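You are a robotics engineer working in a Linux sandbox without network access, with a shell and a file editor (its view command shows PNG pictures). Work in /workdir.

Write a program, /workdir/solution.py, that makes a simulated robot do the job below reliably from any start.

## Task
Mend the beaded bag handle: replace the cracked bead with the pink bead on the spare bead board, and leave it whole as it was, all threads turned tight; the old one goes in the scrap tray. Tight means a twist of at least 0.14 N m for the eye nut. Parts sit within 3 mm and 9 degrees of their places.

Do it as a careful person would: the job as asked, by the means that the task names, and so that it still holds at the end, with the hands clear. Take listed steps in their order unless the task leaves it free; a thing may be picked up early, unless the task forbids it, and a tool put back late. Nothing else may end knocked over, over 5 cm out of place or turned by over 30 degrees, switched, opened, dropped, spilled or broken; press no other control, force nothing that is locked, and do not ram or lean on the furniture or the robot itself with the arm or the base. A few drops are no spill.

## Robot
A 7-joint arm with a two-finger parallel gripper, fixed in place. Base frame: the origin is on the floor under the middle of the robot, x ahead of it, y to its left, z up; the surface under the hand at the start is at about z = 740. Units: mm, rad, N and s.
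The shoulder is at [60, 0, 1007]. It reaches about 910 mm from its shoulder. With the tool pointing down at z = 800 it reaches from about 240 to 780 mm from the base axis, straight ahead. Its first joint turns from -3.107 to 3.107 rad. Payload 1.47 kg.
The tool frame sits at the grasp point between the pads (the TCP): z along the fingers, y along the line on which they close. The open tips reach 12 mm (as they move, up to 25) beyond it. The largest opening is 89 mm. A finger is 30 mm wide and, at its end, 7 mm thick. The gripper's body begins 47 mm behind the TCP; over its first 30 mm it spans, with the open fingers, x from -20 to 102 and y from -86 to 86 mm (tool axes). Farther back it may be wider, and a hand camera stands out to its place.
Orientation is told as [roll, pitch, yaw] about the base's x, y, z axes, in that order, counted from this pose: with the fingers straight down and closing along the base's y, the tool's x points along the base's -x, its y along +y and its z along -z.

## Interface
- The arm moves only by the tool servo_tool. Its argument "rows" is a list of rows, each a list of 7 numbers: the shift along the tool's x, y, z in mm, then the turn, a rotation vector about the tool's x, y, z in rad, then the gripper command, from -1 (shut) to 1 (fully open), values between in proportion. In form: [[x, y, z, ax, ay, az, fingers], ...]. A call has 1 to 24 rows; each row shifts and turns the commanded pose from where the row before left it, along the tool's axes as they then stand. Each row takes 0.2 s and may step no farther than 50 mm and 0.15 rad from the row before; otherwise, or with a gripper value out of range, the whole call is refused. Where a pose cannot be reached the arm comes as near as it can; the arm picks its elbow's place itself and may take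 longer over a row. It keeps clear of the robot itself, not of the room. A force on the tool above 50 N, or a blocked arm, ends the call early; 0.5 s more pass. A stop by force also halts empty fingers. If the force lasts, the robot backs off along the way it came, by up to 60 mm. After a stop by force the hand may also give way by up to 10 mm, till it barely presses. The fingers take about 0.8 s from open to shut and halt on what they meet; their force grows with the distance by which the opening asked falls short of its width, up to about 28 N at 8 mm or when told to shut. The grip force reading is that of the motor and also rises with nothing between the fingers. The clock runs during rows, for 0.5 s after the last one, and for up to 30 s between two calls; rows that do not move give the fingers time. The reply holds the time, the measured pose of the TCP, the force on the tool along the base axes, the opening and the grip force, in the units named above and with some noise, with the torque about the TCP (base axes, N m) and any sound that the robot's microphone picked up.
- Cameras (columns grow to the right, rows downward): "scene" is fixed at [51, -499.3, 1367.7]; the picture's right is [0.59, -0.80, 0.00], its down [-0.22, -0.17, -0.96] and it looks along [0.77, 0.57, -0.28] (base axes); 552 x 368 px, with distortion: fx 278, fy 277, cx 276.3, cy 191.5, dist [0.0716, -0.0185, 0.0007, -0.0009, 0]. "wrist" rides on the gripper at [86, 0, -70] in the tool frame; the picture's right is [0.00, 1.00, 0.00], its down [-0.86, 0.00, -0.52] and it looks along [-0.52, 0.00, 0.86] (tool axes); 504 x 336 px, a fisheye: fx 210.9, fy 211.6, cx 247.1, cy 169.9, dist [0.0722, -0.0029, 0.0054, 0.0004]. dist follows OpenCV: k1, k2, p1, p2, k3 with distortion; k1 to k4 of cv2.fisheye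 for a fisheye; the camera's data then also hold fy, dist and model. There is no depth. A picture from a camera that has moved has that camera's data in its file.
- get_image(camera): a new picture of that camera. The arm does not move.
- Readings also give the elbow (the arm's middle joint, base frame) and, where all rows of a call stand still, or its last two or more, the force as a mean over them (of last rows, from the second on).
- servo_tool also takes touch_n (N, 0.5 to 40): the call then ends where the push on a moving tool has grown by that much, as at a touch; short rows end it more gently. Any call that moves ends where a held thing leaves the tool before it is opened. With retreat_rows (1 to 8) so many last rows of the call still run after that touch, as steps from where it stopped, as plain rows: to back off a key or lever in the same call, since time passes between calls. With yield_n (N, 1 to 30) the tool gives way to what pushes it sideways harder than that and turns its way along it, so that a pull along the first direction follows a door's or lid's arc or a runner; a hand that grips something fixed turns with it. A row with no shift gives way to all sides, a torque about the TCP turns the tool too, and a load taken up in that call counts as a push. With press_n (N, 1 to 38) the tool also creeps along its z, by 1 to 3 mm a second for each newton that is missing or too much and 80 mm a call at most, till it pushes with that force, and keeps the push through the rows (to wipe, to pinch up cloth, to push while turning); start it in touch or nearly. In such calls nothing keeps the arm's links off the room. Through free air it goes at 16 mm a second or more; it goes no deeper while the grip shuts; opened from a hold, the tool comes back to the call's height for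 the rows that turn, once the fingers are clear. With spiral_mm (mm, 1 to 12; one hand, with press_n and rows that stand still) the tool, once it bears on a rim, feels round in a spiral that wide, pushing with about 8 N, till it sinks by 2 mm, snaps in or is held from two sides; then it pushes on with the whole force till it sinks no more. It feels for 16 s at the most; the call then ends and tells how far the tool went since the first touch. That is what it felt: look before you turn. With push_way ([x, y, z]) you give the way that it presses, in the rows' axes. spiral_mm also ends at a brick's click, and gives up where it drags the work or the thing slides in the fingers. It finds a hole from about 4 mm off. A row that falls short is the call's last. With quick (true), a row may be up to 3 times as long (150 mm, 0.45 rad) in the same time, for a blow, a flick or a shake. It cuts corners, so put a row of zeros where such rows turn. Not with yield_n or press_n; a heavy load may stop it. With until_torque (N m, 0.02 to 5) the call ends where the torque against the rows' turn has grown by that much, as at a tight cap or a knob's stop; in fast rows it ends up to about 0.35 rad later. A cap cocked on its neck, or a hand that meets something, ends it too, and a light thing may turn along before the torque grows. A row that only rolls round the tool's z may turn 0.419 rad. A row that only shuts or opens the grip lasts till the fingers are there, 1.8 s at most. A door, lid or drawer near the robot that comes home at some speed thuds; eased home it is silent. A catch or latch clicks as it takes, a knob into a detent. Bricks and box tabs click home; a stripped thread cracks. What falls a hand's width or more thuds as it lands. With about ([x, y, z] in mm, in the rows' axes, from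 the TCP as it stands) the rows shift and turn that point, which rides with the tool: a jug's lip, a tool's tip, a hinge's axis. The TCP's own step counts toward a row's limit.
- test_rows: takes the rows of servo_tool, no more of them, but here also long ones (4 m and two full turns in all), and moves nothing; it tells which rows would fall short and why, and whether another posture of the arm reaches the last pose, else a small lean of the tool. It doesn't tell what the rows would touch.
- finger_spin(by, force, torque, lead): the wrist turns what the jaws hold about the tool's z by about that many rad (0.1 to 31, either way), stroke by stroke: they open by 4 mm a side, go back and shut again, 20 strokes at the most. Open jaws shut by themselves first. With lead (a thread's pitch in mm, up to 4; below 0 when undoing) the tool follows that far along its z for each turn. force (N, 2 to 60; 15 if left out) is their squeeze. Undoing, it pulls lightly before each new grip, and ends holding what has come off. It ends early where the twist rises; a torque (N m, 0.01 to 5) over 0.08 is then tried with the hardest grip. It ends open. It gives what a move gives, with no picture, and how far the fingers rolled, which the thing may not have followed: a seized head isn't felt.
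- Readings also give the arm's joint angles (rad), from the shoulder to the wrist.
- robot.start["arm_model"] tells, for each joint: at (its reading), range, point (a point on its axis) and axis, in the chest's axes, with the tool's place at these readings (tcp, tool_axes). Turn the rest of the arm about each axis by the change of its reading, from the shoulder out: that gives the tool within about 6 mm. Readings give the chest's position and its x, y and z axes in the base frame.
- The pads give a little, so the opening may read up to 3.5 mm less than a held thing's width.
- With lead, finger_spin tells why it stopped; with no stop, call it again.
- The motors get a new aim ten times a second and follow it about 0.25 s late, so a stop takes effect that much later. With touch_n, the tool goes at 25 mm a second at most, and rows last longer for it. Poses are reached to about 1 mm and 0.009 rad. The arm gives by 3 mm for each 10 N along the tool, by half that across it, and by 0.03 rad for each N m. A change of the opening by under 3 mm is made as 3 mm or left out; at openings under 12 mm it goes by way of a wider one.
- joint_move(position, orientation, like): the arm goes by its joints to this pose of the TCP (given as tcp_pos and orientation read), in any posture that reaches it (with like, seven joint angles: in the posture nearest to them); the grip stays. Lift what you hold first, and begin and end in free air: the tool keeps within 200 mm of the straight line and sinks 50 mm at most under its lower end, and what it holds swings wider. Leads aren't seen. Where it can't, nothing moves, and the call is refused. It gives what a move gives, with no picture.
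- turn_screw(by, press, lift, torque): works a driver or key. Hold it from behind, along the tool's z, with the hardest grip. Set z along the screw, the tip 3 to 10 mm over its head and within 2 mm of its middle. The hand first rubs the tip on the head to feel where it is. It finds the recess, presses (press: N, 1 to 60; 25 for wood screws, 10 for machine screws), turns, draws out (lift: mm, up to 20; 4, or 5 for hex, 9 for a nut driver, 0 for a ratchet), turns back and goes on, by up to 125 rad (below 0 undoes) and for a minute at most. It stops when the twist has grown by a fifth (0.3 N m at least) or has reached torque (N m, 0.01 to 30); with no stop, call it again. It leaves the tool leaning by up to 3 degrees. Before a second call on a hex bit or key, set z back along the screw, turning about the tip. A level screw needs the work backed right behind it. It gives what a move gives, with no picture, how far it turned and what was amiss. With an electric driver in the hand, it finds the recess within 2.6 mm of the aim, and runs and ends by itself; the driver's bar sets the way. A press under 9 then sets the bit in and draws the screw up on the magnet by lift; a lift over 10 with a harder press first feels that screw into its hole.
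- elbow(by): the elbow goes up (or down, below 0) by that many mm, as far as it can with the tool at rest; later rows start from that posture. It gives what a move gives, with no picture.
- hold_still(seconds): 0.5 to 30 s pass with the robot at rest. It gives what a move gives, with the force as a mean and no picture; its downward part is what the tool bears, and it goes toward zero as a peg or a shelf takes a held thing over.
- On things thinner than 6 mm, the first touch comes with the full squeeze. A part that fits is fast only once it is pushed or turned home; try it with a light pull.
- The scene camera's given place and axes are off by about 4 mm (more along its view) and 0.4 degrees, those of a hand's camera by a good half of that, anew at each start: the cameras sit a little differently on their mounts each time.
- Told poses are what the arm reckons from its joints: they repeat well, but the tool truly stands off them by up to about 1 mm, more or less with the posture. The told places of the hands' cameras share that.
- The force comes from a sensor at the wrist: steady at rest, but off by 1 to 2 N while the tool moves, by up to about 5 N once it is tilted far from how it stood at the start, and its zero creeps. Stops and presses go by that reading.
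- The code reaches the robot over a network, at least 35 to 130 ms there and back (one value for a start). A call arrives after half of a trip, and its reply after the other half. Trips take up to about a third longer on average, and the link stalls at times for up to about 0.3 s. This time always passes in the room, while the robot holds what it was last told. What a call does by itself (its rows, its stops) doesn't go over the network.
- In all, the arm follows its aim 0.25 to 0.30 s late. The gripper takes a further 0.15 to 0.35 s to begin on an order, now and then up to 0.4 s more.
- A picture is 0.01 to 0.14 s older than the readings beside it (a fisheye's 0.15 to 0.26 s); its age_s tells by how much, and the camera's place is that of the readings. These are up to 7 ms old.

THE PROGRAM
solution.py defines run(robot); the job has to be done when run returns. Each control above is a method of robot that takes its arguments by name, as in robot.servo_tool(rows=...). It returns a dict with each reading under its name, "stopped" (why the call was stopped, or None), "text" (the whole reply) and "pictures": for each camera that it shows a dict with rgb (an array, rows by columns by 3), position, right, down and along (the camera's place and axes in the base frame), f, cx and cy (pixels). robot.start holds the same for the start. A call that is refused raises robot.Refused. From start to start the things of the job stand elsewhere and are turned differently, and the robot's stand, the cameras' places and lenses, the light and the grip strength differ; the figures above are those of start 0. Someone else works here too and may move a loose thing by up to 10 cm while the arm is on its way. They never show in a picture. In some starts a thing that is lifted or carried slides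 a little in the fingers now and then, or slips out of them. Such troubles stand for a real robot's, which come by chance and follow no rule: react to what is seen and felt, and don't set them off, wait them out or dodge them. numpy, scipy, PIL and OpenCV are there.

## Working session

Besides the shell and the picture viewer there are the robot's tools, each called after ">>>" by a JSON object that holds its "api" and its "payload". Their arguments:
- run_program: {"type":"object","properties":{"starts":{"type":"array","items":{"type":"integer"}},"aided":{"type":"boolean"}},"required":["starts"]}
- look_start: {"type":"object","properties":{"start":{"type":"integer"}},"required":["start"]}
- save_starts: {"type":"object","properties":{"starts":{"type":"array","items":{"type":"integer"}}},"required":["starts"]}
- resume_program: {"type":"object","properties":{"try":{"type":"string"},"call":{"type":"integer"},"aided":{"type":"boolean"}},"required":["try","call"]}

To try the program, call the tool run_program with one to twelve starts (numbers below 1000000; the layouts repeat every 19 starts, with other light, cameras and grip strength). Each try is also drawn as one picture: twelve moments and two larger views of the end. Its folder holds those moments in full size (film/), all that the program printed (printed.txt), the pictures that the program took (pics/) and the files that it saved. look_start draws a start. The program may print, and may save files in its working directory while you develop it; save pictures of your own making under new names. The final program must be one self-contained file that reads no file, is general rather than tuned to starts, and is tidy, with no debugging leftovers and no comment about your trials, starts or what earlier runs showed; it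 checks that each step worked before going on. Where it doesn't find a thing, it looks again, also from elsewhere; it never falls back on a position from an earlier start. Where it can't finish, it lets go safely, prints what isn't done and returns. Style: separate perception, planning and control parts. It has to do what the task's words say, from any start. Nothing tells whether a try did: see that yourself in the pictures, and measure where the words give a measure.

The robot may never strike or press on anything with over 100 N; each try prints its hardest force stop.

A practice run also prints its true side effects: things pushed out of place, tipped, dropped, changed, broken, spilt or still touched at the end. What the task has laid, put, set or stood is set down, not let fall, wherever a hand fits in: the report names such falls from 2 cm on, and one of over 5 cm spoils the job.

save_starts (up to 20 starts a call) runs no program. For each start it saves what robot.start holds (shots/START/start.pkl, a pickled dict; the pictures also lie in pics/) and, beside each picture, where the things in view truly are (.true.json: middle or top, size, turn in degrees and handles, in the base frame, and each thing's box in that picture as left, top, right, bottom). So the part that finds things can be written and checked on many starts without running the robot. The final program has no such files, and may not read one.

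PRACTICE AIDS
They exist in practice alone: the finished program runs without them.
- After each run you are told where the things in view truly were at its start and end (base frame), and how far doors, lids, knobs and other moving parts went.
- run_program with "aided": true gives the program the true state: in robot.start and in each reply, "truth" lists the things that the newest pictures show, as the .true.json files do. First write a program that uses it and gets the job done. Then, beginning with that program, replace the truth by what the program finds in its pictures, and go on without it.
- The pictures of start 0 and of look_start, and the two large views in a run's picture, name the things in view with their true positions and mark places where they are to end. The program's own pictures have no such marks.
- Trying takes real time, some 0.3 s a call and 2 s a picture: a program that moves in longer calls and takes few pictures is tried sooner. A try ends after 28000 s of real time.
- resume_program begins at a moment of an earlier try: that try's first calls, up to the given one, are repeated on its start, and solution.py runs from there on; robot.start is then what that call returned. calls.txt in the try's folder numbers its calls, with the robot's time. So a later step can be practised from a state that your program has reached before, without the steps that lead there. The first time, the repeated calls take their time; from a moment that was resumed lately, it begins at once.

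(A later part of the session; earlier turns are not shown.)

```bash
cd /workdir && cat src/2_planning.py
```

```text
# ======================================================================================
# Planning
# ======================================================================================

HOVER = 45.0                  # the hand stops this far above a place to look at it
GRIP_ROOM = 12.0              # the fingers open this much wider than a part
EYE_OPENING = 34.0
EYE_GRIP_LEVEL = 19.5         # finger tips above the nut's foot
LOOK_TILT = 0.26
SCOOP_TILT = -0.44            # leaning back, so that a lying part can be turned upright
STEEPEST_TILT = 0.92          # any more and the forearm comes too near the table
FOREARM_ROOM = 110.0          # around the line from the elbow to the wrist
FOREARM_ROOM_AT_A_STRETCH = 85.0
PARKING_SPACE = 45.0
DRAG = 30.0                   # how far a part is drawn at a time, where it cannot be gripped
TIP_CLEARANCE = 15.0          # between a held part and the rod's tip, with room for the part to have slid
TIP_SEARCH = np.vstack([np.zeros((1, 2)), circle(1.7, 6), circle(3.2, 8)])   # where to try for the tip
# Headings relative to the line from the base, the best first. A leaning hand must not point along
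# that line, where the wrist is singular.
LEAN_SWINGS = (-0.8, -0.6, -1.0, -1.25, -1.5, 0.8, 0.6, 1.0, 1.25, 1.5, -1.8, 1.8, -2.1, 2.1)
UPRIGHT_SWINGS = (-0.8, 0.0, -0.4, 0.4, 0.8, -1.2, 1.2, -1.6, 1.6, -2.0, 2.0, -2.4, 2.4)
ALL_SWINGS = sorted(np.arange(-2.4, 2.5, 0.15), key=abs)
# Ways to set the fingers beside a part: their lowest point, their tilt, and how far that point lies past its middle.
FINGER_SETTINGS = ((TIP_MIDDLE, 0.0, 0.0), (REAR_CORNER, 0.4, -4.0), (REAR_CORNER, LEAN, 0.0),
                   (REAR_CORNER, 0.0, -6.0), (FRONT_CORNER, 0.0, 6.0), (FRONT_CORNER, SCOOP_TILT, 4.0))


@dataclass(frozen=True, eq=False)
class Pose:
    """The TCP's place, the way the camera side faces, and how far the fingers lean that way."""
    tcp: np.ndarray
    heading: float
    tilt: float

    @classmethod
    def placing(cls, anchor, point, heading, tilt):
        """The pose that puts a point of the tool frame on a point of the base frame."""
        return cls(point - cls(point, heading, tilt).axes @ anchor, heading, tilt)

    @classmethod
    def measured(cls, readings):
        axes = tool_axes(readings["orientation"])
        heading = math.atan2(axes[0, 1], -axes[1, 1])
        tilt = math.atan2(axes[:2, 2] @ direction(heading), -axes[2, 2])
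        return cls(np.array(readings["tcp_pos"], float), heading, tilt)

    @property
    def orientation(self):
        return [0.0, float(self.tilt), float(wrap(self.heading + math.pi))]

    @property
    def axes(self):
        return tool_axes(self.orientation)

    @property
    def swing(self):
        return wrap(self.heading - bearing(self.tcp))

    def point(self, anchor):
        return self.tcp + self.axes @ anchor

    def shifted(self, xy=(0.0, 0.0), z=0.0):
        return replace(self, tcp=self.tcp + at(xy, z))

    def above(self, z):
        """The same pose, but no lower than z."""
        return self.shifted(z=max(z - self.tcp[2], 0.0))

    def drawn_in(self, tilt):
        """A pose on the same bearing, well within reach, in which the hand can swing freely."""
        radius = np.clip(np.linalg.norm(self.tcp[:2]), 450.0, 600.0)
        return Pose(at(radius * direction(bearing(self.tcp)), self.tcp[2]), self.heading, tilt)


def path(start, end, step, turn):
    """Poses from start to end that go around the base, not past it, in steps within the limits."""
    first, last = (np.array([np.linalg.norm(pose.tcp[:2]), bearing(pose.tcp), pose.tcp[2], pose.swing, pose.tilt])
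                   for pose in (start, end))
    outward, around, rise, swing, tilt = last - first
    length = math.sqrt(outward ** 2 + (around * max(first[0], last[0])) ** 2 + rise ** 2)
    count = max(1, math.ceil(length / step - 1e-6), math.ceil(math.hypot(around + swing, tilt) / turn))
    return [Pose(at(radius * direction(angle), z), angle + swing, tilt)
            for radius, angle, z, swing, tilt in np.linspace(first, last, count + 1)[1:]]


def route(start, end, cruise_z):
    """Waypoints from one pose to a place above another: up, and across."""
    turn = abs(end.swing - start.swing)
    if np.linalg.norm(end.tcp[:2] - start.tcp[:2]) < 15 and turn + abs(end.tilt - start.tilt) < 0.1:
        z = max(start.tcp[2], end.tcp[2])
        return [start.above(z), end.above(z)]
    first, last = start.above(cruise_z), end.above(cruise_z)
    same_side = start.swing * end.swing > 0 and min(abs(start.swing), abs(end.swing)) > 0.4
    if same_side or max(start.tilt, end.tilt) <= LOOK_TILT + 0.05:
        return [first, last]
    return [first, first.drawn_in(LOOK_TILT), last.drawn_in(LOOK_TILT), last]


class ArmModel:
    """The arm's kinematics, for postures with the elbow up."""
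    MOVING = [0, 1, 3, 4, 5, 6]
    LEAST = np.array([-2.9, -1.5, -0.1, 0.75, -2.6, 0.2, -2.9])
    LEAST_AT_A_STRETCH = np.array([-2.9, -1.5, -0.1, 0.45, -2.6, 0.2, -2.9])
    MOST = np.array([2.9, 1.9, 0.1, 2.75, 2.6, 2.6, 2.9])

    def __init__(self, start):
        model, chest, to_base = start["arm_model"], start["chest position"], np.array(start["chest axes"])
        self.home = np.array(model["at"])
        self.points = np.array(model["point"]) @ to_base + chest
        self.axes = np.array(model["axis"]) @ to_base
        self.axes /= np.linalg.norm(self.axes, axis=1, keepdims=True)
        self.tcp = np.array(model["tcp"]) @ to_base + chest
        self.tool = (np.array(model["tool_axes"]) @ to_base).T

    def forward(self, angles):
        """The TCP, the tool's axes, and each joint's place and axis."""
        turn, shift, points, axes = np.eye(3), np.zeros(3), [], []
        steps = Rotation.from_rotvec(self.axes * (angles - self.home)[:, None]).as_matrix()
        for point, axis, step in zip(self.points, self.axes, steps):
            points.append(turn @ point + shift)
            axes.append(turn @ axis)
            shift = shift + turn @ (point - step @ point)
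            turn = turn @ step
        return turn @ self.tcp + shift, turn @ self.tool, np.array(points), np.array(axes)

    @staticmethod
    def twisted(angles):
        """Whether the upper arm has rolled so far round that its joints are near their ends."""
        return abs(angles[2]) > 2.0

    def elbow_drift(self, angles, pose):
        """How far the elbow is from its place in the elbow-up posture."""
        upright = self.posture(pose, stretch=True)
        return 0.0 if upright is None else np.linalg.norm(self.forward(angles)[2][3] - self.forward(upright)[2][3])

    def posture(self, pose, stretch=False):
        """Joint angles that reach a pose with room to spare, or None."""
        least = self.LEAST_AT_A_STRETCH if stretch else self.LEAST
        angles = np.array([bearing(pose.tcp), 0.3, 0.0, 1.5, 0.0, 1.2, -pose.swing])
        for target in (pose.drawn_in(0.0), pose.drawn_in(pose.tilt / 2), pose):
            angles, reached = self._approach(angles, target)
        return angles if reached and np.all((angles > least) & (angles < self.MOST)) else None

    def _approach(self, angles, pose):
        angles, wanted = angles.copy(), pose.axes
        for _ in range(25):
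            tcp, tool, points, axes = self.forward(angles)
            error = np.r_[(pose.tcp - tcp) / 300, Rotation.from_matrix(wanted @ tool.T).as_rotvec()]
            if np.linalg.norm(error) < 2e-3:
                return angles, True
            jacobian = np.vstack([np.cross(axes, tcp - points).T / 300, axes.T])[:, self.MOVING]
            step = jacobian.T @ np.linalg.solve(jacobian @ jacobian.T + 1e-3 * np.eye(6), error)
            angles[self.MOVING] += step * min(1.0, 0.4 / np.abs(step).max())
        return angles, False


class Bench:
    """What is known about the things on the table."""

    def __init__(self):
        self.table_z = ROUGH_TABLE_Z
        self.rod = None
        self.jig = self.bead_tray = self.scrap_tray = self.board = None
        self.paper = np.empty((0, 3))
        self.bare_table = np.empty((0, 2))
        self.nut = Part(NUT, NUT.name)
        self.spare = Part(PINK, "spare bead")
        self.on_rod = [Part(kind, kind.name) for kind in BEAD_ORDER] + [self.nut]
        self.parts = self.on_rod + [self.spare]

    @property
    def rod_tip_z(self):
        return self.table_z + ROD_TIP_LEVEL

    @property
    def top_z(self):
        """Height of the handle's highest point."""
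        return self.table_z + HANDLE_TOP_LEVEL if self.nut in self.on_rod else self.rod_tip_z

    @property
    def cruise_z(self):
        """A TCP height at which the hand and what it holds pass over the handle."""
        return self.table_z + (HANDLE_TOP_LEVEL + 40 if self.nut in self.on_rod else ROD_TIP_LEVEL + 62)

    def seat_z(self, part):
        """Height of a part's foot on the rod; if it is not there yet, on top of those that are."""
        below = self.on_rod[:self.on_rod.index(part)] if part in self.on_rod else self.on_rod
        return self.table_z + FIRST_BEAD_LEVEL + sum(other.kind.height for other in below)

    def footprints(self):
        return [each for each in (self.jig, self.bead_tray, self.scrap_tray, self.board) if each is not None]

    def floor_at(self, xy):
        heights = [block[2] if each.shape.floor is None else each.shape.floor
                   for each in self.footprints() for i, block in enumerate(each.shape.blocks)
                   if each.depth(xy, i) > 0]
        return self.table_z + max(heights, default=0.0)

    def in_work_area(self, xy):
        """Whether a place is on the table around the jig, and neither too near the robot nor too far off."""
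        return np.linalg.norm(xy - self.rod) < 520 and 300 < np.linalg.norm(xy) < 950

    def loose_parts(self, without=None):
        return [part for part in self.parts if part.xy is not None and part is not without]

    def parts_around(self, part, reach):
        """The other loose parts within reach of a loose part, the nearest first."""
        distances = {other: np.linalg.norm(other.xy - part.xy) for other in self.loose_parts(without=part)}
        return sorted((other for other in distances if distances[other] < reach), key=distances.get)

    def jig_blocks(self):
        """The corners of each of the jig's blocks, grown a little."""
        corners = np.array([[-1, -1], [-1, 1], [1, -1], [1, 1]])
        return [np.vstack([at(self.jig.to_base(corners * [length / 2 + 2, width / 2 + 2]), self.table_z + rise)
                           for rise in (0, height)]) for length, width, height in JIG.blocks]

    def handle_points(self):
        """Points on the rod and on the parts that are threaded on it."""
        levels = np.arange(self.table_z + FIRST_BEAD_LEVEL, self.rod_tip_z, 6.0)
        return np.vstack([at(self.rod + circle(ROD_RADIUS, 6), z) for z in [*levels, self.rod_tip_z]]
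                         + [whole_points(part.kind, at(self.rod, self.seat_z(part)), UP) for part in self.on_rod])

    def obstacles(self, without=None, handle=True):
        groups = [self.paper] + [whole_points(part.kind, *part_frame(part)) for part in self.loose_parts(without)]
        for each in self.footprints():
            for length, width, height in each.shape.blocks:
                top = grid(length / 2, width / 2, TRAY_WALL)
                if each.shape.floor is not None:
                    top = top[(np.array([length, width]) / 2 - np.abs(top)).min(axis=1) <= TRAY_WALL]
                groups.append(at(each.to_base(top), self.table_z + height))
        if self.board is not None:
            for peg in self.board.to_base([[-BOARD_PEG_SPACING, 0], [BOARD_PEG_SPACING, 0]]):
                groups.append(body_points(PINK, at(peg, self.floor_at(peg)), UP))
        return np.vstack(groups + ([self.handle_points()] if handle else []))


def clearance(pose, gap, obstacles):
    """The least distance between the hand and any obstacle point."""
    local = (obstacles - pose.tcp) @ pose.axes
    local = local[(np.abs(local[:, :2]) < 130).all(axis=1) & (local[:, 2] < 45)]
    boxes = hand_boxes(gap)
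    outside = np.maximum(np.maximum(boxes[:, None, 0] - local, local - boxes[:, None, 1]), 0)
    return np.linalg.norm(outside, axis=-1).min(initial=99.0)


@dataclass(frozen=True)
class Release:
    """How a held part is set down: the hand's tilt, the part's stance, and its angle from the hand's heading."""
    tilt: float
    stance: str = UPRIGHT
    angle: float = 0.0


@dataclass(frozen=True, eq=False)
class Grip:
    """How to close the fingers on a part."""
    pose: Pose
    opening: float
    width: float              # the gap to expect
    release: Release
    ready: bool = False       # whether the part can go on the rod as it is held


@dataclass(eq=False)
class Hold:
    """A part in the fingers; foot and axis are in the tool frame."""
    part: Part
    grip: Grip
    foot: np.ndarray
    axis: np.ndarray
    gap: float


def pinch_level(kind):
    """Height of the finger tips above the foot of an upright part."""
    return min(6.0, kind.height / 4 - 0.5)


def pinch(kind, foot, heading):
    """The leaning grip on the side of an upright bead."""
    pose = Pose.placing(REAR_CORNER, foot + pinch_level(kind) * UP, heading, LEAN)
    return Grip(pose, 2 * kind.radius + GRIP_ROOM, 2 * kind.radius, Release(LEAN), ready=True)


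def scoop(part, heading):
    """A grip on the side of a lying part, with the heading along its axis, from which it can be stood up."""
    kind = part.kind
    point = at(part.xy + (kind.height / 2 + 1) * direction(heading), part.floor + 2.5)
    pose = Pose.placing(FRONT_CORNER, point, heading, SCOOP_TILT)
    return Grip(pose, 2 * kind.radius + GRIP_ROOM, 2 * kind.radius, Release(STEEPEST_TILT))


def topple_grip(nut, heading):
    """A grip on the body of the inverted nut, from which it can be laid on its side."""
    point = at(nut.xy - 8.0 * direction(heading), nut.floor + NUT_HEIGHT - NUT.height)
    pose = Pose.placing(REAR_CORNER, point, heading, SCOOP_TILT)
    return Grip(pose, 2 * NUT.radius + GRIP_ROOM, 2 * NUT.radius, Release(STEEPEST_TILT, LYING))


def eye_grip(foot, heading):
    """A grip from straight above on the flats of the nut's eye."""
    pose = Pose.placing(TIP_MIDDLE, foot + EYE_GRIP_LEVEL * UP, heading, 0.0)
    return Grip(pose, EYE_OPENING, EYE_THICKNESS, Release(0.0), ready=True)


def rough_grips(part):
    """Grips of all sorts, which only serve to get a part out of an awkward place."""
    kind = part.kind
    if part.stance == LYING:
        ways = [(part.angle + quarter * math.pi / 2 + skew, quarter % 2 == 1, abs(skew))
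                for skew in (0.0, -0.2, 0.2, -0.4, 0.4) for quarter in ((0, 2) if kind is NUT else (0, 2, 1, 3))]
        levels = (2.5, kind.radius - 3.0)
    else:
        ways = [(bearing(part.xy) + swing, False, 0.0) for swing in ALL_SWINGS]
        levels = (pinch_level(kind), max(pinch_level(kind), kind.height - kind.bevel - 6.0))
        if part.stance == INVERTED:
            levels = (NUT_HEIGHT - NUT.height,)
    for room, (heading, endwise, skew), level, (anchor, tilt, ahead) in itertools.product(
            (GRIP_ROOM, 5.0), ways, levels, FINGER_SETTINGS):
        width, length = (kind.height, 2 * kind.radius) if endwise else (2 * kind.radius, kind.height)
        pose = Pose.placing(anchor, at(part.xy + ahead * direction(heading), part.floor + level), heading, tilt)
        yield Grip(pose, width + skew * length + room, width, Release(tilt, part.stance, part.angle - heading))


def along_axis(angle, xy, swing):
    """Of the two headings along a line at xy, the one whose swing is nearer to the given one."""
    return bearing(xy) + swing + wrap(2 * (angle - bearing(xy) - swing)) / 2


class Planner:
    """Chooses hand poses that the arm reaches and that keep clear of the things on the bench."""

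    def __init__(self, start, bench):
        self.arm = ArmModel(start)
        self.bench = bench
        self.blocked = []             # poses at which the arm was held up

    def reachable(self, pose, obstacles, stretch):
        """Whether the arm gets to a pose from above without its forearm meeting an obstacle."""
        if any(np.linalg.norm(pose.tcp[:2] - other.tcp[:2]) < 25
               and abs(wrap(pose.heading - other.heading)) + abs(pose.tilt - other.tilt) < 0.3
               for other in self.blocked):
            return False
        angles = self.arm.posture(pose, stretch)
        if angles is None or self.arm.posture(pose.above(self.bench.cruise_z), stretch) is None:
            return False
        elbow, wrist = self.arm.forward(angles)[2][[3, 5]]
        forearm = np.linspace(elbow, wrist, 15)
        room = np.linalg.norm(obstacles[:, None] - forearm, axis=-1).min(initial=999.0)
        return room > (FOREARM_ROOM_AT_A_STRETCH if stretch else FOREARM_ROOM)

    def _is_clear(self, pose, gap, obstacles, margin, stretch=False):
        """Whether the hand can come straight down to a pose."""
        return (all(clearance(pose.shifted(z=rise), gap, obstacles) >= margin for rise in (0.0, HOVER))
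                and self.reachable(pose, obstacles, stretch))

    def _first_clear(self, grips, obstacles, margins=(10.0, 3.0), stretch=False):
        return next((grip for margin in margins for grip in grips
                     if self._is_clear(grip.pose, grip.opening, obstacles, margin, stretch)), None)

    def overview(self, xy):
        """A pose for a wide look down on a place, or as near to it as the arm gets."""
        for radius in np.arange(min(max(np.linalg.norm(xy), 480.0), 760.0), 400.0, -30.0):
            point = at(radius * direction(bearing(xy)), self.bench.table_z + 400)
            pose = Pose.placing(CAMERA, point, bearing(xy) - 0.45, LOOK_TILT)
            if self.arm.posture(pose) is not None:
                break
        return pose

    def rod_heading(self):
        """A heading for all the work on the rod."""
        foot = at(self.bench.rod, self.bench.table_z + FIRST_BEAD_LEVEL + TEAL.height)
        grips = [pinch(PINK, foot, bearing(foot) + swing) for swing in LEAN_SWINGS]
        grip = self._first_clear(grips, self.bench.obstacles(handle=False))
        return None if grip is None else grip.pose.heading

    def side_look(self, part, azimuth):
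        """A pose from which the camera sees a threaded bead's side; azimuth 0 is the robot's side."""
        sight = bearing(self.bench.rod) + azimuth
        poses = [Pose.placing(CAMERA, at(self.bench.rod - distance * direction(sight), self.bench.seat_z(part) + rise),
                              sight + aside, LEAN + 0.1)
                 for rise, distance in ((131, 130), (150, 145)) for aside in (-0.6, 0.6)]
        obstacles = self.bench.obstacles()
        return next((pose for pose in poses if self._is_clear(pose, FULL_GAP, obstacles, 10.0)), None)

    def close_look(self, part, trial, opening):
        """A pose with the camera straight above the place where a part is thought to be."""
        obstacles, foot = self.bench.obstacles(without=part), at(trial.xy, trial.floor)
        grips = [pinch(part.kind, foot, bearing(foot) + swing) for swing in (*LEAN_SWINGS, *ALL_SWINGS)]
        best = self._first_clear(grips[:len(LEAN_SWINGS)], obstacles)
        poses = [grip.pose.shifted(z=rise) for rise in (HOVER, 2 * HOVER, 4 * HOVER)
                 for grip in ([] if best is None else [best]) + grips]
        return next((pose for pose in poses if self._is_clear(pose, opening, obstacles, 5.0, stretch=True)), None)

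    def _best_grips(self, part):
        """The grips that get a loose part ready for the rod soonest."""
        foot = at(part.xy, part.floor)
        if part.stance == INVERTED:
            return [topple_grip(part, bearing(foot) + swing) for swing in UPRIGHT_SWINGS]
        if part.stance == LYING:
            ways = [part.angle] if part.kind is NUT else [along_axis(part.angle, foot, swing) for swing in (0, math.pi)]
            return [scoop(part, way + aside) for aside in (0.0, -0.15, 0.15) for way in ways]
        if part.kind is NUT:
            return [eye_grip(foot, along_axis(part.angle, foot, swing)) for swing in (0, math.pi)]
        return [pinch(part.kind, foot, bearing(foot) + swing) for swing in LEAN_SWINGS]

    def pick(self, part):
        obstacles = self.bench.obstacles(without=part)
        return (self._first_clear(self._best_grips(part), obstacles)
                or self._first_clear(list(rough_grips(part)), obstacles, (8.0, 4.0, 1.5), stretch=True))

    def drag(self, part):
        """A pose with the shut fingers on a part's top, and a shift that draws it to a roomier place."""
        obstacles = self.bench.obstacles(without=part)
        lines = part.xy + np.linspace(0, DRAG, 8)[:, None] * circle(1.0)[:, None]
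        room = np.linalg.norm(lines[:, :, None] - obstacles[:, :2], axis=-1).min(axis=2)
        free = room.min(axis=1) > min(room[0, 0], part.kind.radius + 8) - 1
        merit = np.minimum(room[:, -1], 45) - 0.5 * np.maximum(np.linalg.norm(lines[:, -1], axis=1), 650)
        top = at(part.xy, whole_points(part.kind, *part_frame(part))[:, 2].max())
        starts = [Pose.placing(anchor, top, bearing(top) + swing, tilt)
                  for anchor, tilt, _ in FINGER_SETTINGS[:3] for swing in ALL_SWINGS]
        starts = [pose for pose in starts if self._is_clear(pose, 0.0, obstacles, 1.0, stretch=True)]
        for end in lines[free, -1][np.argsort(-merit[free])]:
            for start in starts:
                if self._is_clear(start.shifted(end - part.xy), 0.0, obstacles, 1.0, stretch=True):
                    return start, end - part.xy
        return None

    def _set_downs(self, hold, xy):
        """Ways to set the held part down at a place: the hand's pose, and the part as it then rests."""
        floor, kind, release = self.bench.floor_at(xy), hold.part.kind, hold.grip.release
        outline = np.vstack([whole_points(kind, hold.foot, hold.axis), REAR_CORNER, FRONT_CORNER])
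        for swing in LEAN_SWINGS if release.tilt > LOOK_TILT else UPRIGHT_SWINGS:
            heading = bearing(xy) + swing
            pose = Pose.placing(hold.foot + hold.axis * kind.height / 2, at(xy, floor), heading, release.tilt)
            lowest = pose.tcp[2] + (outline @ pose.axes[2]).min()
            yield (pose.shifted(z=floor - lowest),
                   Part(kind, hold.part.name, xy, floor, release.stance, heading + release.angle))

    def _set_down(self, hold, places, margin, to_be_taken_again):
        obstacles = self.bench.obstacles(without=hold.part)
        for xy in places:
            for pose, resting in itertools.islice(self._set_downs(hold, xy), 3 if to_be_taken_again else None):
                if (self._is_clear(pose, hold.grip.opening, obstacles, margin)
                        and (not to_be_taken_again or self._first_clear(self._best_grips(resting), obstacles))):
                    return pose, resting
        return None

    def parking(self, hold):
        """A free place for the held part: in the bead tray if the arm can work there, else on the table."""
        bench, areas = self.bench, [(self.bench.bare_table, 2 * PARKING_SPACE)]
        if bench.bead_tray is not None:
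            length, width, _ = BEAD_TRAY.blocks[0]
            areas.insert(0, (bench.bead_tray.to_base(grid(length / 2 - 28, width / 2 - 28, 14.0)), PARKING_SPACE))
        taken = np.array([bench.rod] + [part.xy for part in bench.loose_parts(without=hold.part)])
        for places, space in areas:
            free = places[np.linalg.norm(places[:, None] - taken, axis=-1).min(axis=1) >= space]
            effort = np.linalg.norm(free - bench.rod, axis=1) + np.abs(np.linalg.norm(free, axis=1) - 550)
            found = self._set_down(hold, free[np.argsort(effort)[:40]], 6.0, to_be_taken_again=True)
            if found is not None:
                return found
        return None

    def scrapping(self, hold):
        """A place for the held part in the scrap tray, as near its middle as the hand gets."""
        length, width, _ = SCRAP_TRAY.blocks[0]
        inside = grid(length / 2 - 25, width / 2 - 25, 7.5)
        places = self.bench.scrap_tray.to_base(inside[np.argsort(np.linalg.norm(inside, axis=1))])
        return self._set_down(hold, places, 8.0, False) or self._set_down(hold, places, 3.0, False)
```

```bash
cd /workdir && sed -n 1,420p src/3_control.py
```

```text
# ======================================================================================
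# Control
# ======================================================================================

class Setback(Exception):
    """A step went wrong in a way that another attempt may mend."""


class Blocked(Setback):
    """The arm was held up on its way."""


class GiveUp(Exception):
    """The job cannot be finished."""


class Hand:
    """Moves the tool and the fingers, takes pictures, and notices when a held part is lost."""

    def __init__(self, robot):
        self.robot = robot
        self.readings = robot.start
        self.camera = Camera.as_told(robot.start["pictures"]["wrist"], robot.start)
        self.opening = FULL_GAP
        self.hold = None
        self._aim_where_it_is()
        self.trail = [self.pose]      # the poses of the latest move

    @property
    def gap(self):
        return self.readings["finger_gap"]

    @property
    def measured(self):
        return Pose.measured(self.readings)

    @property
    def angles(self):
        return np.array(self.readings["joint angles"])

    def _aim_where_it_is(self):
        self.pose = self.measured
        self._aim = self.pose.tcp, tool_axes(self.readings["orientation"])

    def _row(self, shift=np.zeros(3), turn=np.zeros(3)):
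        return [*map(float, shift), *map(float, turn), float(np.clip(2 * self.opening / FULL_GAP - 1, -1, 1))]

    def _take(self, readings):
        self.readings = readings
        if self.hold is not None and self.gap < self.hold.gap - min(4.0, self.hold.gap / 2):
            self._aim_where_it_is()
            name, self.hold = self.hold.part.name, None
            raise Setback(f"the {name} slipped out of the fingers")

    def _follow(self, poses, **stops):
        """Run through poses; tells whether a stop or a touch held the hand back."""
        for first in range(0, len(poses), 24):
            (tcp, axes), rows = self._aim, []
            self.trail = [self.pose] + poses[first:first + 24]
            for self.pose in self.trail[1:]:
                turn = Rotation.from_matrix(axes.T @ self.pose.axes).as_rotvec()
                rows.append(self._row(axes.T @ (self.pose.tcp - tcp), turn))
                tcp, axes = self.pose.tcp, self.pose.axes
            self._take(self.robot.servo_tool(rows=rows, **stops))
            miss = self.measured.tcp - tcp
            twist = Rotation.from_matrix(axes.T @ tool_axes(self.readings["orientation"])).as_rotvec()
            if self.readings["stopped"]:
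                self._aim_where_it_is()
                return True
            if np.linalg.norm(miss) > 5 or np.linalg.norm(twist) > 0.06:
                if "touch_n" in stops:
                    self.pose, self._aim = self.measured, (tcp, axes)
                    return True
                self._aim_where_it_is()
                raise Blocked("the arm fell short of a pose")
            self._aim = tcp + 0.3 * miss, axes @ Rotation.from_rotvec(0.3 * twist).as_matrix()
        return False

    def move(self, *waypoints, step=35.0, turn=0.12):
        poses = [self.pose]
        for waypoint in waypoints:
            poses += path(poses[-1], waypoint, step, turn)
        if self._follow(poses[1:]):
            raise Blocked(self.readings["stopped"])

    def feel(self, target, force=3.0, step=1.5):
        """Go slowly to a pose; tells whether the hand touched something on the way."""
        return self._follow(path(self.pose, target, step, 0.1), touch_n=force)

    def stroke(self, shift, force):
        """Move sideways while pressing down."""
        down = [float(value) for value in -UP @ self.pose.axes]
        with suppress(Blocked):
            self._follow(path(self.pose, self.pose.shifted(shift), 3.0, 0.1), press_n=force, push_way=down)
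        self._aim_where_it_is()

    def twist(self, angle, rise, step, **stops):
        """Turn the upright tool about its axis; tells whether a stop ended the turn."""
        target = replace(self.pose.shifted(z=rise), heading=self.pose.heading + angle)
        return self._follow(path(self.pose, target, 5.0, step), **stops)

    def jump(self, pose, posture):
        """Go through free air by the joints, into a given posture."""
        self._take(self.robot.joint_move(position=[float(value) for value in pose.tcp], orientation=pose.orientation,
                                         like=[float(angle) for angle in posture]))
        self._aim_where_it_is()

    def raise_elbow(self):
        self._take(self.robot.elbow(by=200.0))

    def open(self, opening):
        self.hold = None
        if abs(opening - self.opening) > 1:
            self.opening = opening
            self._take(self.robot.servo_tool(rows=[self._row()]))

    def shut_on(self, grip):
        """Shut the fingers; tells whether they met something of the grip's width."""
        self.open(0.0)
        return -2.5 < self.gap - grip.width < (1.5 if grip.ready else 6.0)

    def rest(self):
        """Let the arm settle; gives the upward force on the tool."""
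        self._take(self.robot.hold_still(seconds=0.5))
        return self.readings.get("mean force", self.readings["contact_force"])[2]

    def torque(self):
        """The torque about the vertical on the resting tool."""
        self.rest()
        return self.readings["wrist_torque"][2]

    def look(self):
        self.rest()
        return View(self.camera, self.robot.get_image(camera="wrist")["pictures"]["wrist"], self.readings)


class Scout:
    """Takes the hand where it has to look, and keeps the Bench up to date."""

    def __init__(self, hand, bench, planner):
        self.hand, self.bench, self.planner = hand, bench, planner

    def travel(self, target):
        """Go up, across and down, with the elbow high so that the forearm stays above the handle."""
        hand, arm = self.hand, self.planner.arm
        if arm.twisted(hand.angles) and np.linalg.norm(target.tcp[:2] - hand.pose.tcp[:2]) > 15:
            self.untwist_arm()
        try:
            hand.move(*route(hand.pose, target, self.bench.cruise_z))
            if arm.elbow_drift(hand.angles, hand.pose) > 50:
                hand.raise_elbow()
            if hand.pose.tcp[2] > target.tcp[2] + 0.1:
                hand.move(target)
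        except Blocked:
            self.planner.blocked.append(target)
            raise

    def untwist_arm(self):
        """Bring the arm back into its elbow-up posture, high above the table."""
        hand = self.hand
        pose = self.planner.overview(600.0 * direction(bearing(hand.pose.tcp)))
        hand.move(hand.pose.above(self.bench.cruise_z))
        with suppress(Blocked, hand.robot.Refused):
            hand.move(hand.pose.drawn_in(hand.pose.tilt).above(pose.tcp[2]))
            hand.jump(pose, self.planner.arm.posture(pose))

    def look_from(self, pose, opening):
        """Go to a pose with empty fingers, and take a picture there."""
        if np.linalg.norm(pose.tcp[:2] - self.hand.pose.tcp[:2]) > 15:
            self.hand.move(self.hand.pose.above(self.bench.cruise_z))
        self.hand.open(opening)
        self.travel(pose)
        return self.hand.look()

    def overview(self, xy):
        """A wide look down on a place, in which the handle counts as hidden."""
        view = self.look_from(self.planner.overview(xy), FULL_GAP)
        view.hide(self.bench.handle_points())
        return view

    def survey(self):
        """Find the jig and what stands around it."""
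        hand, bench = self.hand, self.bench
        first = View(hand.camera, hand.robot.start["pictures"]["wrist"], hand.robot.start)
        rough = find_shape(first, JIG, bench.table_z, first.eye[:2], 650.0, least_score=0.3)
        places = [600.0 * direction(angle) for angle in (0.0, 0.7, -0.7, 1.4, -1.4)]
        for place in places if rough is None else [rough.xy] + places:
            pose = self.planner.overview(place)
            hand.jump(pose, self.planner.arm.posture(pose))
            view = hand.look()
            bench.jig = find_shape(view, JIG, bench.table_z, place, 300.0, least_score=0.4)
            if bench.jig is not None:
                break
        else:
            raise GiveUp("the jig was not found")
        hand.camera = Camera(hand.camera.place + find_mount_error([first, view]), hand.camera.axes, view.tint)
        bench.rod = bench.jig.xy
        for place in self._places_around(bench.rod):
            view = self.overview(place)
            self._note_furniture(view, place)
            if not len(bench.bare_table):
                bench.bare_table = find_bare_table(view, bench.table_z, bench.rod, 280.0)
            if bench.spare.xy is None:
                self._note_spare(view, place)
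            if bench.scrap_tray is not None and bench.spare.xy is not None:
                return
        raise GiveUp("the scrap tray or the spare bead was not found")

    @staticmethod
    def _places_around(xy):
        """Places to look at: this one first, then others further and further off."""
        radius = np.linalg.norm(xy)
        return [xy] + [(radius + outward) * direction(bearing(xy) + aside / radius)
                       for outward, aside in ((-200, 0), (0, -220), (0, 220), (170, 0),
                                              (-200, -330), (-200, 330), (100, -450), (100, 450))]

    def _note_furniture(self, view, near):
        bench = self.bench
        bench.bead_tray = bench.bead_tray or find_shape(view, BEAD_TRAY, bench.table_z, near, 330.0, 0.8)
        bench.scrap_tray = bench.scrap_tray or find_shape(view, SCRAP_TRAY, bench.table_z, near, 400.0, 0.6)
        bench.board = bench.board or find_board(view, bench.table_z, near, 400.0)
        self._note_paper(view)

    def _note_paper(self, view):
        bench = self.bench
        bench.paper = np.vstack([bench.paper, find_paper(view, bench.table_z, bench.rod, 450.0, bench.bead_tray)])

    def _note_spare(self, view, near):
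        for xy in self._unclaimed(view, self.bench.spare, near, 400.0)[:1]:
            self.bench.spare.xy, self.bench.spare.floor = xy, self.bench.floor_at(xy)

    def _unclaimed(self, view, part, near, reach):
        """Places that look like the part, leaving out other things of its colour and the leaflet's pictures."""
        bench = self.bench
        others = [other.xy for other in bench.loose_parts(without=part) if other.kind.colour == part.kind.colour]
        for block in bench.jig_blocks() if part.kind.colour in JIG.colours else []:
            view.hide(block)
        return [xy for xy in find_candidates(view, part.kind, bench.floor_at(near), near, reach)
                if bench.in_work_area(xy) and distance_to(others, xy) > 15 and distance_to(bench.paper[:, :2], xy) > 6]

    def measure_handle(self, heading):
        """Look down on the handle for the rod's place and the way the nut's eye runs."""
        bench, nut = self.bench, self.bench.nut
        for _ in range(4):
            view = self.look_from(Pose.placing(REAR_CORNER, at(bench.rod, bench.top_z + 15), heading, LEAN), FULL_GAP)
            seen, match = fit_part([view], replace(nut, xy=bench.rod, floor=bench.seat_z(nut)), 8.0)
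            shift, bench.rod = np.linalg.norm(seen.xy - bench.rod), seen.xy
            if shift < 2 and match > 1.2:
                nut.angle = find_eye_angle(view, seen.xy, seen.floor)
                self._note_paper(view)
                return
        raise GiveUp("the eye nut was not found on top of the handle")

    def find_cracked_bead(self):
        pink = [part for part in self.bench.on_rod if part.kind is PINK]
        marks = np.zeros(len(pink))
        for azimuth, clear_lead in ((0.0, 2.0), (-0.9, 1.8), (0.9, 1.6), (-1.5, 1.4), (1.5, 1.3)):
            for index, part in enumerate(pink):
                pose = self.planner.side_look(part, azimuth)
                if pose is not None:
                    view = self.look_from(pose, FULL_GAP)
                    marks[index] = max(marks[index], crack_strength(view, self.bench.rod, self.bench.seat_z(part)))
            if marks.min() > 0 and marks.max() > max(0.06, clear_lead * marks.min()):
                return pink[int(np.argmax(marks))]
        raise GiveUp("no crack was seen on any bead")

    def locate(self, part):
        """Find a loose part and how it rests, searching the table if it is not where it was left."""
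        if part.xy is not None and self._inspect(part, part.xy):
            return
        last_known = self.hand.pose.tcp[:2] if part.xy is None else part.xy
        part.xy, tried = None, []
        for place in [last_known] + self._places_around(self.bench.rod):
            view = self.overview(place)
            self._note_furniture(view, place)
            for xy in self._unclaimed(view, part, place, 300.0)[:4]:
                if sum(np.linalg.norm(xy - other) < 15 for other in tried) >= 2:
                    continue
                tried.append(xy)
                if self._inspect(part, xy):
                    for other in self.bench.parts_around(part, 70.0):      # they may have been knocked
                        self._inspect(other, other.xy)
                    return
        raise GiveUp(f"the {part.name} was not found")

    def _inspect(self, part, xy):
        """Look closely at a place; if the part is there, note how it rests."""
        opening = 2 * part.kind.radius + 2.5 * GRIP_ROOM
        for _ in range(3):
            trial = replace(part, xy=xy, floor=self.bench.floor_at(xy))
            pose = self.planner.close_look(part, trial, opening)
            if pose is None:
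                return False
            view = self.look_from(pose, opening)
            view.hide(self.bench.handle_points())
            for trial.xy in self._unclaimed(view, part, xy, 35.0)[:1] + [xy]:
                seen = recognise(view, replace(trial, floor=self.bench.floor_at(trial.xy)))
                if seen is not None:
                    break
            else:
                return False
            if np.linalg.norm(seen.xy - xy) < 6:
                part.rest_as(seen)
                return True
            xy = seen.xy
        return False

    def find_scrap_tray(self):
        """Look again for the scrap tray, which may have been moved."""
        for place in self._places_around(self.bench.scrap_tray.xy):
            seen = find_shape(self.overview(place), SCRAP_TRAY, self.bench.table_z, place, 250.0, 0.6)
            if seen is not None:
                self.bench.scrap_tray = seen
                return
        raise GiveUp("the scrap tray was not found")


class Mender:
    """The steps of the job."""
    ATTEMPTS = 10
    TIGHT = 0.21              # N m: half as much again as is asked
    WIND_UP = 0.5             # how far the nut turns from snug to tight
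    SLOW, FAST = 0.2, 0.36    # rad per row, in turning the nut
    NUT_WEIGHT = 0.5
    HEAVY = 1.25              # more than the nut weighs, less than the whole handle

    def __init__(self, robot):
        self.hand, self.bench = Hand(robot), Bench()
        self.planner = Planner(robot.start, self.bench)
        self.scout = Scout(self.hand, self.bench, self.planner)
        self.heading = None           # of the hand, for all leaning work on the rod
        self.eye_angle = None         # as the nut was found
        self.nut_turns = 0.0          # how far the nut is undone
        self.rod_sightings = []
        self.misses = 0               # attempts at a loose part that have failed in a row
        self.to_do = ["the whole job"]

    # ---- the job ----

    def mend(self):
        bench = self.bench
        cracked = self._with_retries(self._size_up)
        cracked.name = "cracked bead"
        above = bench.on_rod[bench.on_rod.index(cracked) + 1:]
        steps = ([(f"take off the {part.name}", part, self._park) for part in reversed(above)]
                 + [("put the cracked bead in the scrap tray", cracked, self._scrap)]
                 + [(f"thread on the {part.name}", part, self._thread) for part in [bench.spare] + above[:-1]]
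                 + [("screw on and tighten the eye nut", bench.nut, self._screw_on)])
        self.to_do = [words for words, _, _ in steps]
        for words, part, deliver in steps:
            self._with_retries(self._carry, part, deliver)
            self.to_do.remove(words)
        self.to_do = ["make sure that the cracked bead is still in the scrap tray"]
        if not self._with_retries(self._in_scrap_tray, cracked):
            self._with_retries(self._carry, cracked, self._scrap)
        self.to_do = []

    def stand_clear(self):
        """Set down what is in the hand, and draw the hand up and back."""
        if self.hand.hold is not None:
            self._recover()
        if self.bench.rod is not None:
            self.scout.look_from(self.planner.overview(0.7 * self.bench.rod), FULL_GAP)

    def _with_retries(self, step, *arguments):
        for _ in range(self.ATTEMPTS):
            try:
                return step(*arguments)
            except Setback as setback:
                print("setback:", setback)
                self._recover()
        raise GiveUp("too many setbacks in one step")

    def _recover(self):
        """Get back to empty, open fingers above the work."""
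        hand, bench = self.hand, self.bench
        for _ in range(3):
            try:
                if hand.hold is not None and not (hand.hold.part is bench.nut and bench.nut in bench.on_rod):
                    self._park()
                hand.open(max(hand.opening, 2 * CREAM.radius + GRIP_ROOM) if hand.opening < 1 else hand.opening)
                hand.move(hand.pose.above(bench.cruise_z))
                return
            except Setback as setback:
                print("setback:", setback)
        raise GiveUp("the hand could not be freed")

    def _size_up(self):
        """Learn where everything is; gives the bead that has to go."""
        self.scout.survey()
        self.heading = self.planner.rod_heading()
        if self.heading is None:
            raise GiveUp("the handle is out of reach")
        self.scout.measure_handle(self.heading)
        self.eye_angle = self.bench.nut.angle
        error = self._feel_handle_top() - self.bench.top_z
        self.bench.table_z += error
        self.bench.spare.floor += error
        return self.scout.find_cracked_bead()

    def _feel_handle_top(self):
        """Touch the top of the nut's eye with shut fingers; gives its height."""
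        hand, bench = self.hand, self.bench
        tips = np.array([0.0, 0.0, tip_reach(0.0)])
        start = Pose.placing(tips, at(bench.rod, bench.top_z + 12), along_axis(bench.nut.angle, bench.rod, 0.0), 0.0)
        self.scout.travel(start)
        hand.open(0.0)
        touched = hand.feel(start.shifted(z=-20.0))
        height = hand.measured.point(tips)[2]
        hand.move(start)
        if not touched or abs(height - bench.top_z) > 8:
            raise Setback("the top of the handle was not felt where it should be")
        return height

    def _carry(self, part, deliver):
        """Take a part from wherever it is, and hand it to the next step."""
        bench = self.bench
        try:
            if deliver == self._scrap:
```

```bash
cd /workdir && sed -n 420,900p src/3_control.py
```

```text
            if deliver == self._scrap:
                self.scout.find_scrap_tray()
            if part in bench.on_rod and self._take_from_rod(part):
                deliver()
            elif deliver == self._park:                # it is off the rod already
                self.scout.locate(part)
            else:
                self._take_from_table(part)
                deliver()
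        except Setback:
            over_rod = any(np.linalg.norm(pose.tcp[:2] - bench.rod) < 25 for pose in self.hand.trail)
            if self.hand.hold is None and part.xy is None and over_rod and part not in bench.on_rod:
                bench.on_rod.append(part)              # it may have dropped onto the rod; a grip will tell
            raise

    # ---- taking ----

    def _shut(self, part, grip, foot, axis):
        """Close the fingers on a part; tells whether they hold it."""
        hand = self.hand
        if not hand.shut_on(grip):
            hand.open(grip.opening)
            return False
        to_tool, to_middle = hand.measured.axes.T, axis * part.kind.height / 2
        middle = to_tool @ (foot + to_middle - hand.measured.tcp) * [1.0, 0.0, 1.0]      # the pads centre it
        hand.hold = Hold(part, grip, middle - to_tool @ to_middle, to_tool @ axis, min(hand.gap, grip.width))
        part.xy = None
        return True

    def _lower_to(self, pose):
        """Bring the open fingers down around a part."""
        for force in (4.0, 6.0):
            if not self.hand.feel(pose, force, step=5.0):
                return
        self.planner.blocked.append(pose)
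        raise Blocked("the fingers met something on their way down")

    def _take_from_rod(self, part):
        """Grip the top part of the handle; False if it is not there."""
        hand, bench = self.hand, self.bench
        if self._unscrew() if part is bench.nut else self._pinch_on_rod(part):
            return True
        hand.move(hand.pose.above(bench.cruise_z))
        bench.on_rod.remove(part)
        return False

    def _pinch_on_rod(self, part):
        bench = self.bench
        over_tip = pinch(part.kind, at(bench.rod, bench.rod_tip_z + 16), self.heading)
        xy, match = fit_rod_tip(self.scout.look_from(over_tip.pose, over_tip.opening), bench.rod, bench.rod_tip_z)
        if match > 0.7:
            self.rod_sightings.append(xy)
            bench.rod = np.median(self.rod_sightings, axis=0)
        foot = at(bench.rod, bench.seat_z(part))
        grip = pinch(part.kind, foot, self.heading)
        self._lower_to(grip.pose)
        return self._shut(part, grip, foot, UP)

    def _take_from_table(self, part):
        """Pick up a loose part; set it down and take it anew until it is held ready for the rod."""
        for _ in range(8):
            self.scout.locate(part)
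            grip = self.planner.pick(part)
            if (grip is None or self.misses >= 2) and self._make_room(part):
                continue
            if grip is None:
                raise GiveUp(f"the hand cannot get at the {part.name}")
            self.misses += 1
            self._pick(part, grip)
            self.misses = 0
            if grip.ready:
                return
            self._park()
        raise Setback(f"no good grip on the {part.name}")

    def _pick(self, part, grip):
        hand = self.hand
        self.scout.travel(grip.pose.shifted(z=HOVER))
        hand.open(grip.opening)
        self._lower_to(grip.pose)
        if grip.ready:
            self._centre_on(part, grip)
        if not self._shut(part, grip, *part_frame(part)):
            raise Setback(f"the fingers missed the {part.name}")
        hand.move(hand.pose.shifted(z=HOVER), step=10.0)

    def _centre_on(self, part, grip):
        """Look at the part between the open fingers; a bead is seen well enough there to correct the aim."""
        seen, match = fit_part([self.hand.look()], part, 5.0)
        shift = seen.xy - part.xy
        if match < 0.8 or np.linalg.norm(shift) > 4:
            raise Setback(f"the {part.name} is not between the fingers")
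        if part.kind is not NUT:
            part.xy = seen.xy
            if np.linalg.norm(shift) > 1:
                self.hand.move(grip.pose.shifted(shift))

    def _make_room(self, part):
        """Move a part that crowds this one, or draw either to a roomier place; False if nothing can be done."""
        self.misses = 0
        for other in self.bench.parts_around(part, PARKING_SPACE - 3):
            self.scout.locate(other)
            grip = self.planner.pick(other)
            if grip is not None:
                self._pick(other, grip)
                self._park()
                return True
        for each in [part] + self.bench.parts_around(part, PARKING_SPACE):
            plan = self.planner.drag(each)
            if plan is not None:
                self._drag(each, *plan)
                return True
        return False

    def _drag(self, part, pose, shift):
        """Press lightly on a part's top with the shut fingers, and draw it along."""
        hand = self.hand
        self.scout.travel(pose.shifted(z=HOVER))
        hand.open(0.0)
        hand.feel(pose.shifted(z=8.0), 5.0, step=5.0)
        hand.feel(pose.shifted(z=-4.0), 3.0)
        hand.stroke(shift, 4.0)
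        hand.move(hand.pose.shifted(z=HOVER), step=10.0)
        part.xy = part.xy + shift
        self.scout.locate(part)

    # ---- setting down ----

    def _lift_off_rod(self):
        hand, bench = self.hand, self.bench
        part = hand.hold.part
        if part in bench.on_rod:
            hand.move(hand.pose.shifted(z=bench.rod_tip_z + TIP_CLEARANCE - self._foot_z()), step=8.0)
            bench.on_rod.remove(part)

    def _set_down(self, pose, resting):
        """Lower the held part until it is felt to stand, and let go."""
        hand = self.hand
        part, opening = hand.hold.part, hand.hold.grip.opening
        self.scout.travel(pose.shifted(z=HOVER))
        hand.feel(pose.shifted(z=8.0), 5.0, step=5.0)
        for force in (2.5, 5.0):
            touched = hand.feel(pose.shifted(z=-5.0), force)
            height = hand.measured.tcp[2] - pose.tcp[2]
            if touched and height < 3:
                break
        if not touched or height > 16:
            raise Setback(f"the {part.name} did not come down on the floor of its place")
        hand.open(opening)
        part.rest_as(resting)
        hand.move(hand.pose.shifted(z=HOVER), step=12.0)

    def _park(self):
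        self._lift_off_rod()
        plan = self.planner.parking(self.hand.hold)
        if plan is None:
            raise GiveUp(f"there is no free place for the {self.hand.hold.part.name}")
        self._set_down(*plan)

    def _scrap(self):
        part = self.hand.hold.part
        self._lift_off_rod()
        plan = self.planner.scrapping(self.hand.hold)
        if plan is None:
            raise GiveUp("the hand cannot get into the scrap tray")
        self._set_down(*plan)
        if not self._in_scrap_tray(part):
            raise Setback(f"the {part.name} is not in the scrap tray")

    def _in_scrap_tray(self, part):
        self.scout.locate(part)
        self.scout.find_scrap_tray()
        return self.bench.scrap_tray.depth(part.xy) > TRAY_WALL

    # ---- onto the rod ----

    def _over_rod(self, z, heading, tilt, aside=(0.0, 0.0)):
        """The pose that has the held part's foot on the rod's line at a height."""
        return Pose.placing(self.hand.hold.foot, at(self.bench.rod + aside, z), heading, tilt)

    def _foot_z(self):
        return self.hand.measured.point(self.hand.hold.foot)[2]

    def _check_hold(self):
        """How far the held part sits from where it was gripped (tool frame); it must not be far."""
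        hold = self.hand.hold
        view = self.hand.look()
        shift, match = fit_body([view], [view.mask(hold.part.kind.colour)], hold.part.kind,
                                view.tcp + view.tool @ hold.foot, view.tool @ hold.axis, 6.0)
        if match < 0.8 or np.linalg.norm(shift) > 3:
            raise Setback(f"the {hold.part.name} has slid in the fingers")
        return view.tool.T @ at(shift, 0.0)

    def _slip_over_tip(self):
        """Lower the held bead over the rod's tip, trying places around it while it stands on the tip."""
        hand, bench = self.hand, self.bench
        for aside in TIP_SEARCH:
            hand.move(self._over_rod(bench.rod_tip_z + TIP_CLEARANCE, self.heading, LEAN, aside))
            hand.feel(self._over_rod(bench.rod_tip_z - 12, self.heading, LEAN, aside), 2.5)
            if self._foot_z() < bench.rod_tip_z - 6:
                bench.on_rod.append(hand.hold.part)
                return
            hand.move(hand.pose.shifted(z=8.0))
        raise Setback(f"the {hand.hold.part.name} does not go onto the rod")

    def _thread(self):
        hand, bench = self.hand, self.bench
        hold = hand.hold
        seat = bench.seat_z(hold.part)
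        if hold.part in bench.on_rod:
            hand.move(hand.pose.shifted(z=8.0), step=4.0)
        else:
            self.scout.travel(self._over_rod(bench.rod_tip_z + TIP_CLEARANCE, self.heading, LEAN))
            hold.foot += self._check_hold()
            self._slip_over_tip()
        for force in (3.0, 4.5, 6.0):
            if self._foot_z() > seat + 9:
                hand.feel(self._over_rod(seat + 7, self.heading, LEAN), force + 2, step=5.0)
            touched = hand.feel(self._over_rod(seat - 8, self.heading, LEAN), force)
            if self._foot_z() < seat + 2:
                break
        if not touched or self._foot_z() > seat + 10:
            raise Setback(f"the {hold.part.name} did not come to rest on its seat")
        hand.open(hold.grip.opening)
        hand.move(hand.pose.above(bench.cruise_z), step=20.0)

    # ---- the nut ----

    def _open_around_eye(self, heading):
        """Bring the open fingers around the eye of the nut on the rod; gives the grip to take."""
        hand, bench = self.hand, self.bench
        grip = eye_grip(self._nut_foot(), heading)
        if hand.pose.tilt < 0.05 and np.linalg.norm(hand.pose.tcp - grip.pose.tcp) < 6:
            hand.open(grip.opening)
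            hand.move(grip.pose, turn=self.FAST)
        else:
            self.scout.travel(grip.pose.above(bench.cruise_z))
            hand.open(grip.opening)
            self._lower_to(grip.pose)
        return grip

    def _nut_foot(self):
        return at(self.bench.rod, self.bench.seat_z(self.bench.nut) + self.nut_turns * THREAD_PITCH)

    def _turn_nut(self, angle, step, **stops):
        """Turn the held nut along its thread (above 0 undoes it); tells whether a stop ended the turn."""
        hand, before = self.hand, self.hand.pose.swing
        try:
            return hand.twist(angle, angle / (2 * math.pi) * THREAD_PITCH, step, **stops)
        finally:
            self.nut_turns += (hand.pose.swing - before) / (2 * math.pi)
            self.bench.nut.angle = hand.pose.heading

    def _comes_free(self, empty_force):
        """Pull lightly on the nut: it comes alone, or the loose handle hangs on and is put back."""
        hand, start = self.hand, self.hand.pose
        for rise in (4.0, 8.0, 12.0):
            hand.move(start.shifted(z=rise), step=1.0)
            if empty_force - hand.rest() > self.HEAVY:
                hand.move(start, step=1.0)
                return False
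        return True

    def _threaded_turns(self):
        return (self.bench.rod_tip_z - THREAD_LEAD_IN - self.bench.seat_z(self.bench.nut)) / THREAD_PITCH

    def _unscrew(self):
        """Undo the nut in half turns and end holding it; False if it is not on the rod."""
        hand, bench = self.hand, self.bench
        full = self._threaded_turns()
        for _ in range(round(2 * full) + 8):
            grip = self._open_around_eye(along_axis(bench.nut.angle, bench.rod, -0.3))
            may_come_off = self.nut_turns > full - 1.2
            empty_force = hand.rest() if may_come_off else None
            if not self._shut(bench.nut, grip, self._nut_foot(), UP):
                return False
            step = self.SLOW if may_come_off or self.nut_turns < 0.2 else self.FAST
            self._turn_nut(math.pi / 2 - hand.pose.swing, step)
            self.nut_turns = min(self.nut_turns, full)
            if may_come_off and self._comes_free(empty_force):
                return True
        raise GiveUp("the eye nut does not come off")

    def _start_thread(self):
        """Lower the held nut over the rod's tip, trying places around it, and turn it until its thread bites."""
        hand, bench = self.hand, self.bench
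        heading = along_axis(self.eye_angle + self.WIND_UP, bench.rod, 1.0)
        for aside in TIP_SEARCH:
            self._lift_off_rod()
            self.scout.travel(self._over_rod(bench.rod_tip_z + TIP_CLEARANCE, heading, 0.0, aside))
            self._check_hold()
            empty_force = hand.rest() + self.NUT_WEIGHT
            bench.on_rod.append(bench.nut)
            bench.nut.angle, self.nut_turns = heading, self._threaded_turns()
            hand.feel(self._over_rod(bench.rod_tip_z - THREAD_LEAD_IN - 3, heading, 0.0, aside), 2.5)
            if self._foot_z() < bench.rod_tip_z - 1.5:
                self._turn_nut(-math.pi / 2 - hand.pose.swing, self.SLOW)
                if not self._comes_free(empty_force):
                    return
        self._lift_off_rod()
        raise Setback("the nut's thread does not bite")

    def _screw_on(self):
        hand, bench = self.hand, self.bench
        self._start_thread()
        for _ in range(round(2 * self._threaded_turns()) + 6):
            grip = self._open_around_eye(along_axis(bench.nut.angle, bench.rod, math.pi / 2))
            nearly_home = self.nut_turns < 0.9
            empty_torque = hand.torque() if nearly_home else hand.readings["wrist_torque"][2]
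            if not self._shut(bench.nut, grip, self._nut_foot(), UP):
                raise Setback("the fingers missed the nut's eye")
            step = self.SLOW if nearly_home else self.FAST
            snug = self._turn_nut(-math.pi / 2 - hand.pose.swing, step, until_torque=0.08)
            if snug and self._tighten(empty_torque):
                break
        else:
            raise Setback("the nut does not get tight")
        hand.open(EYE_OPENING)
        hand.move(hand.pose.above(bench.cruise_z), step=10.0)
        self.nut_turns = 0.0
        if abs(self._feel_handle_top() - bench.top_z) > 1.5:
            raise Setback("the handle is not as long as it was")

    def _tighten(self, empty_torque):
        """Turn the snug nut on in small steps; tells whether it got tight within this stroke."""
        hand = self.hand
        while hand.pose.swing > -2.6:
            torque = hand.torque() - empty_torque
            if torque >= self.TIGHT:
                print(f"the eye nut is tight at {torque:.2f} N m")
                return True
            self._turn_nut(-float(np.clip(2 * (self.TIGHT - torque), 0.05, 0.15)), 0.04)
        return False


def run(robot):
    mender = Mender(robot)
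    for phase, failure in ((mender.mend, "giving up:"), (mender.stand_clear, "could not stand clear:")):
        try:
            phase()
        except Exception as trouble:      # whatever it is, the hand must still let go and say what is left
            print(failure, trouble)
    print("not done: " + "; ".join(mender.to_do) if mender.to_do else "the handle is mended")
```

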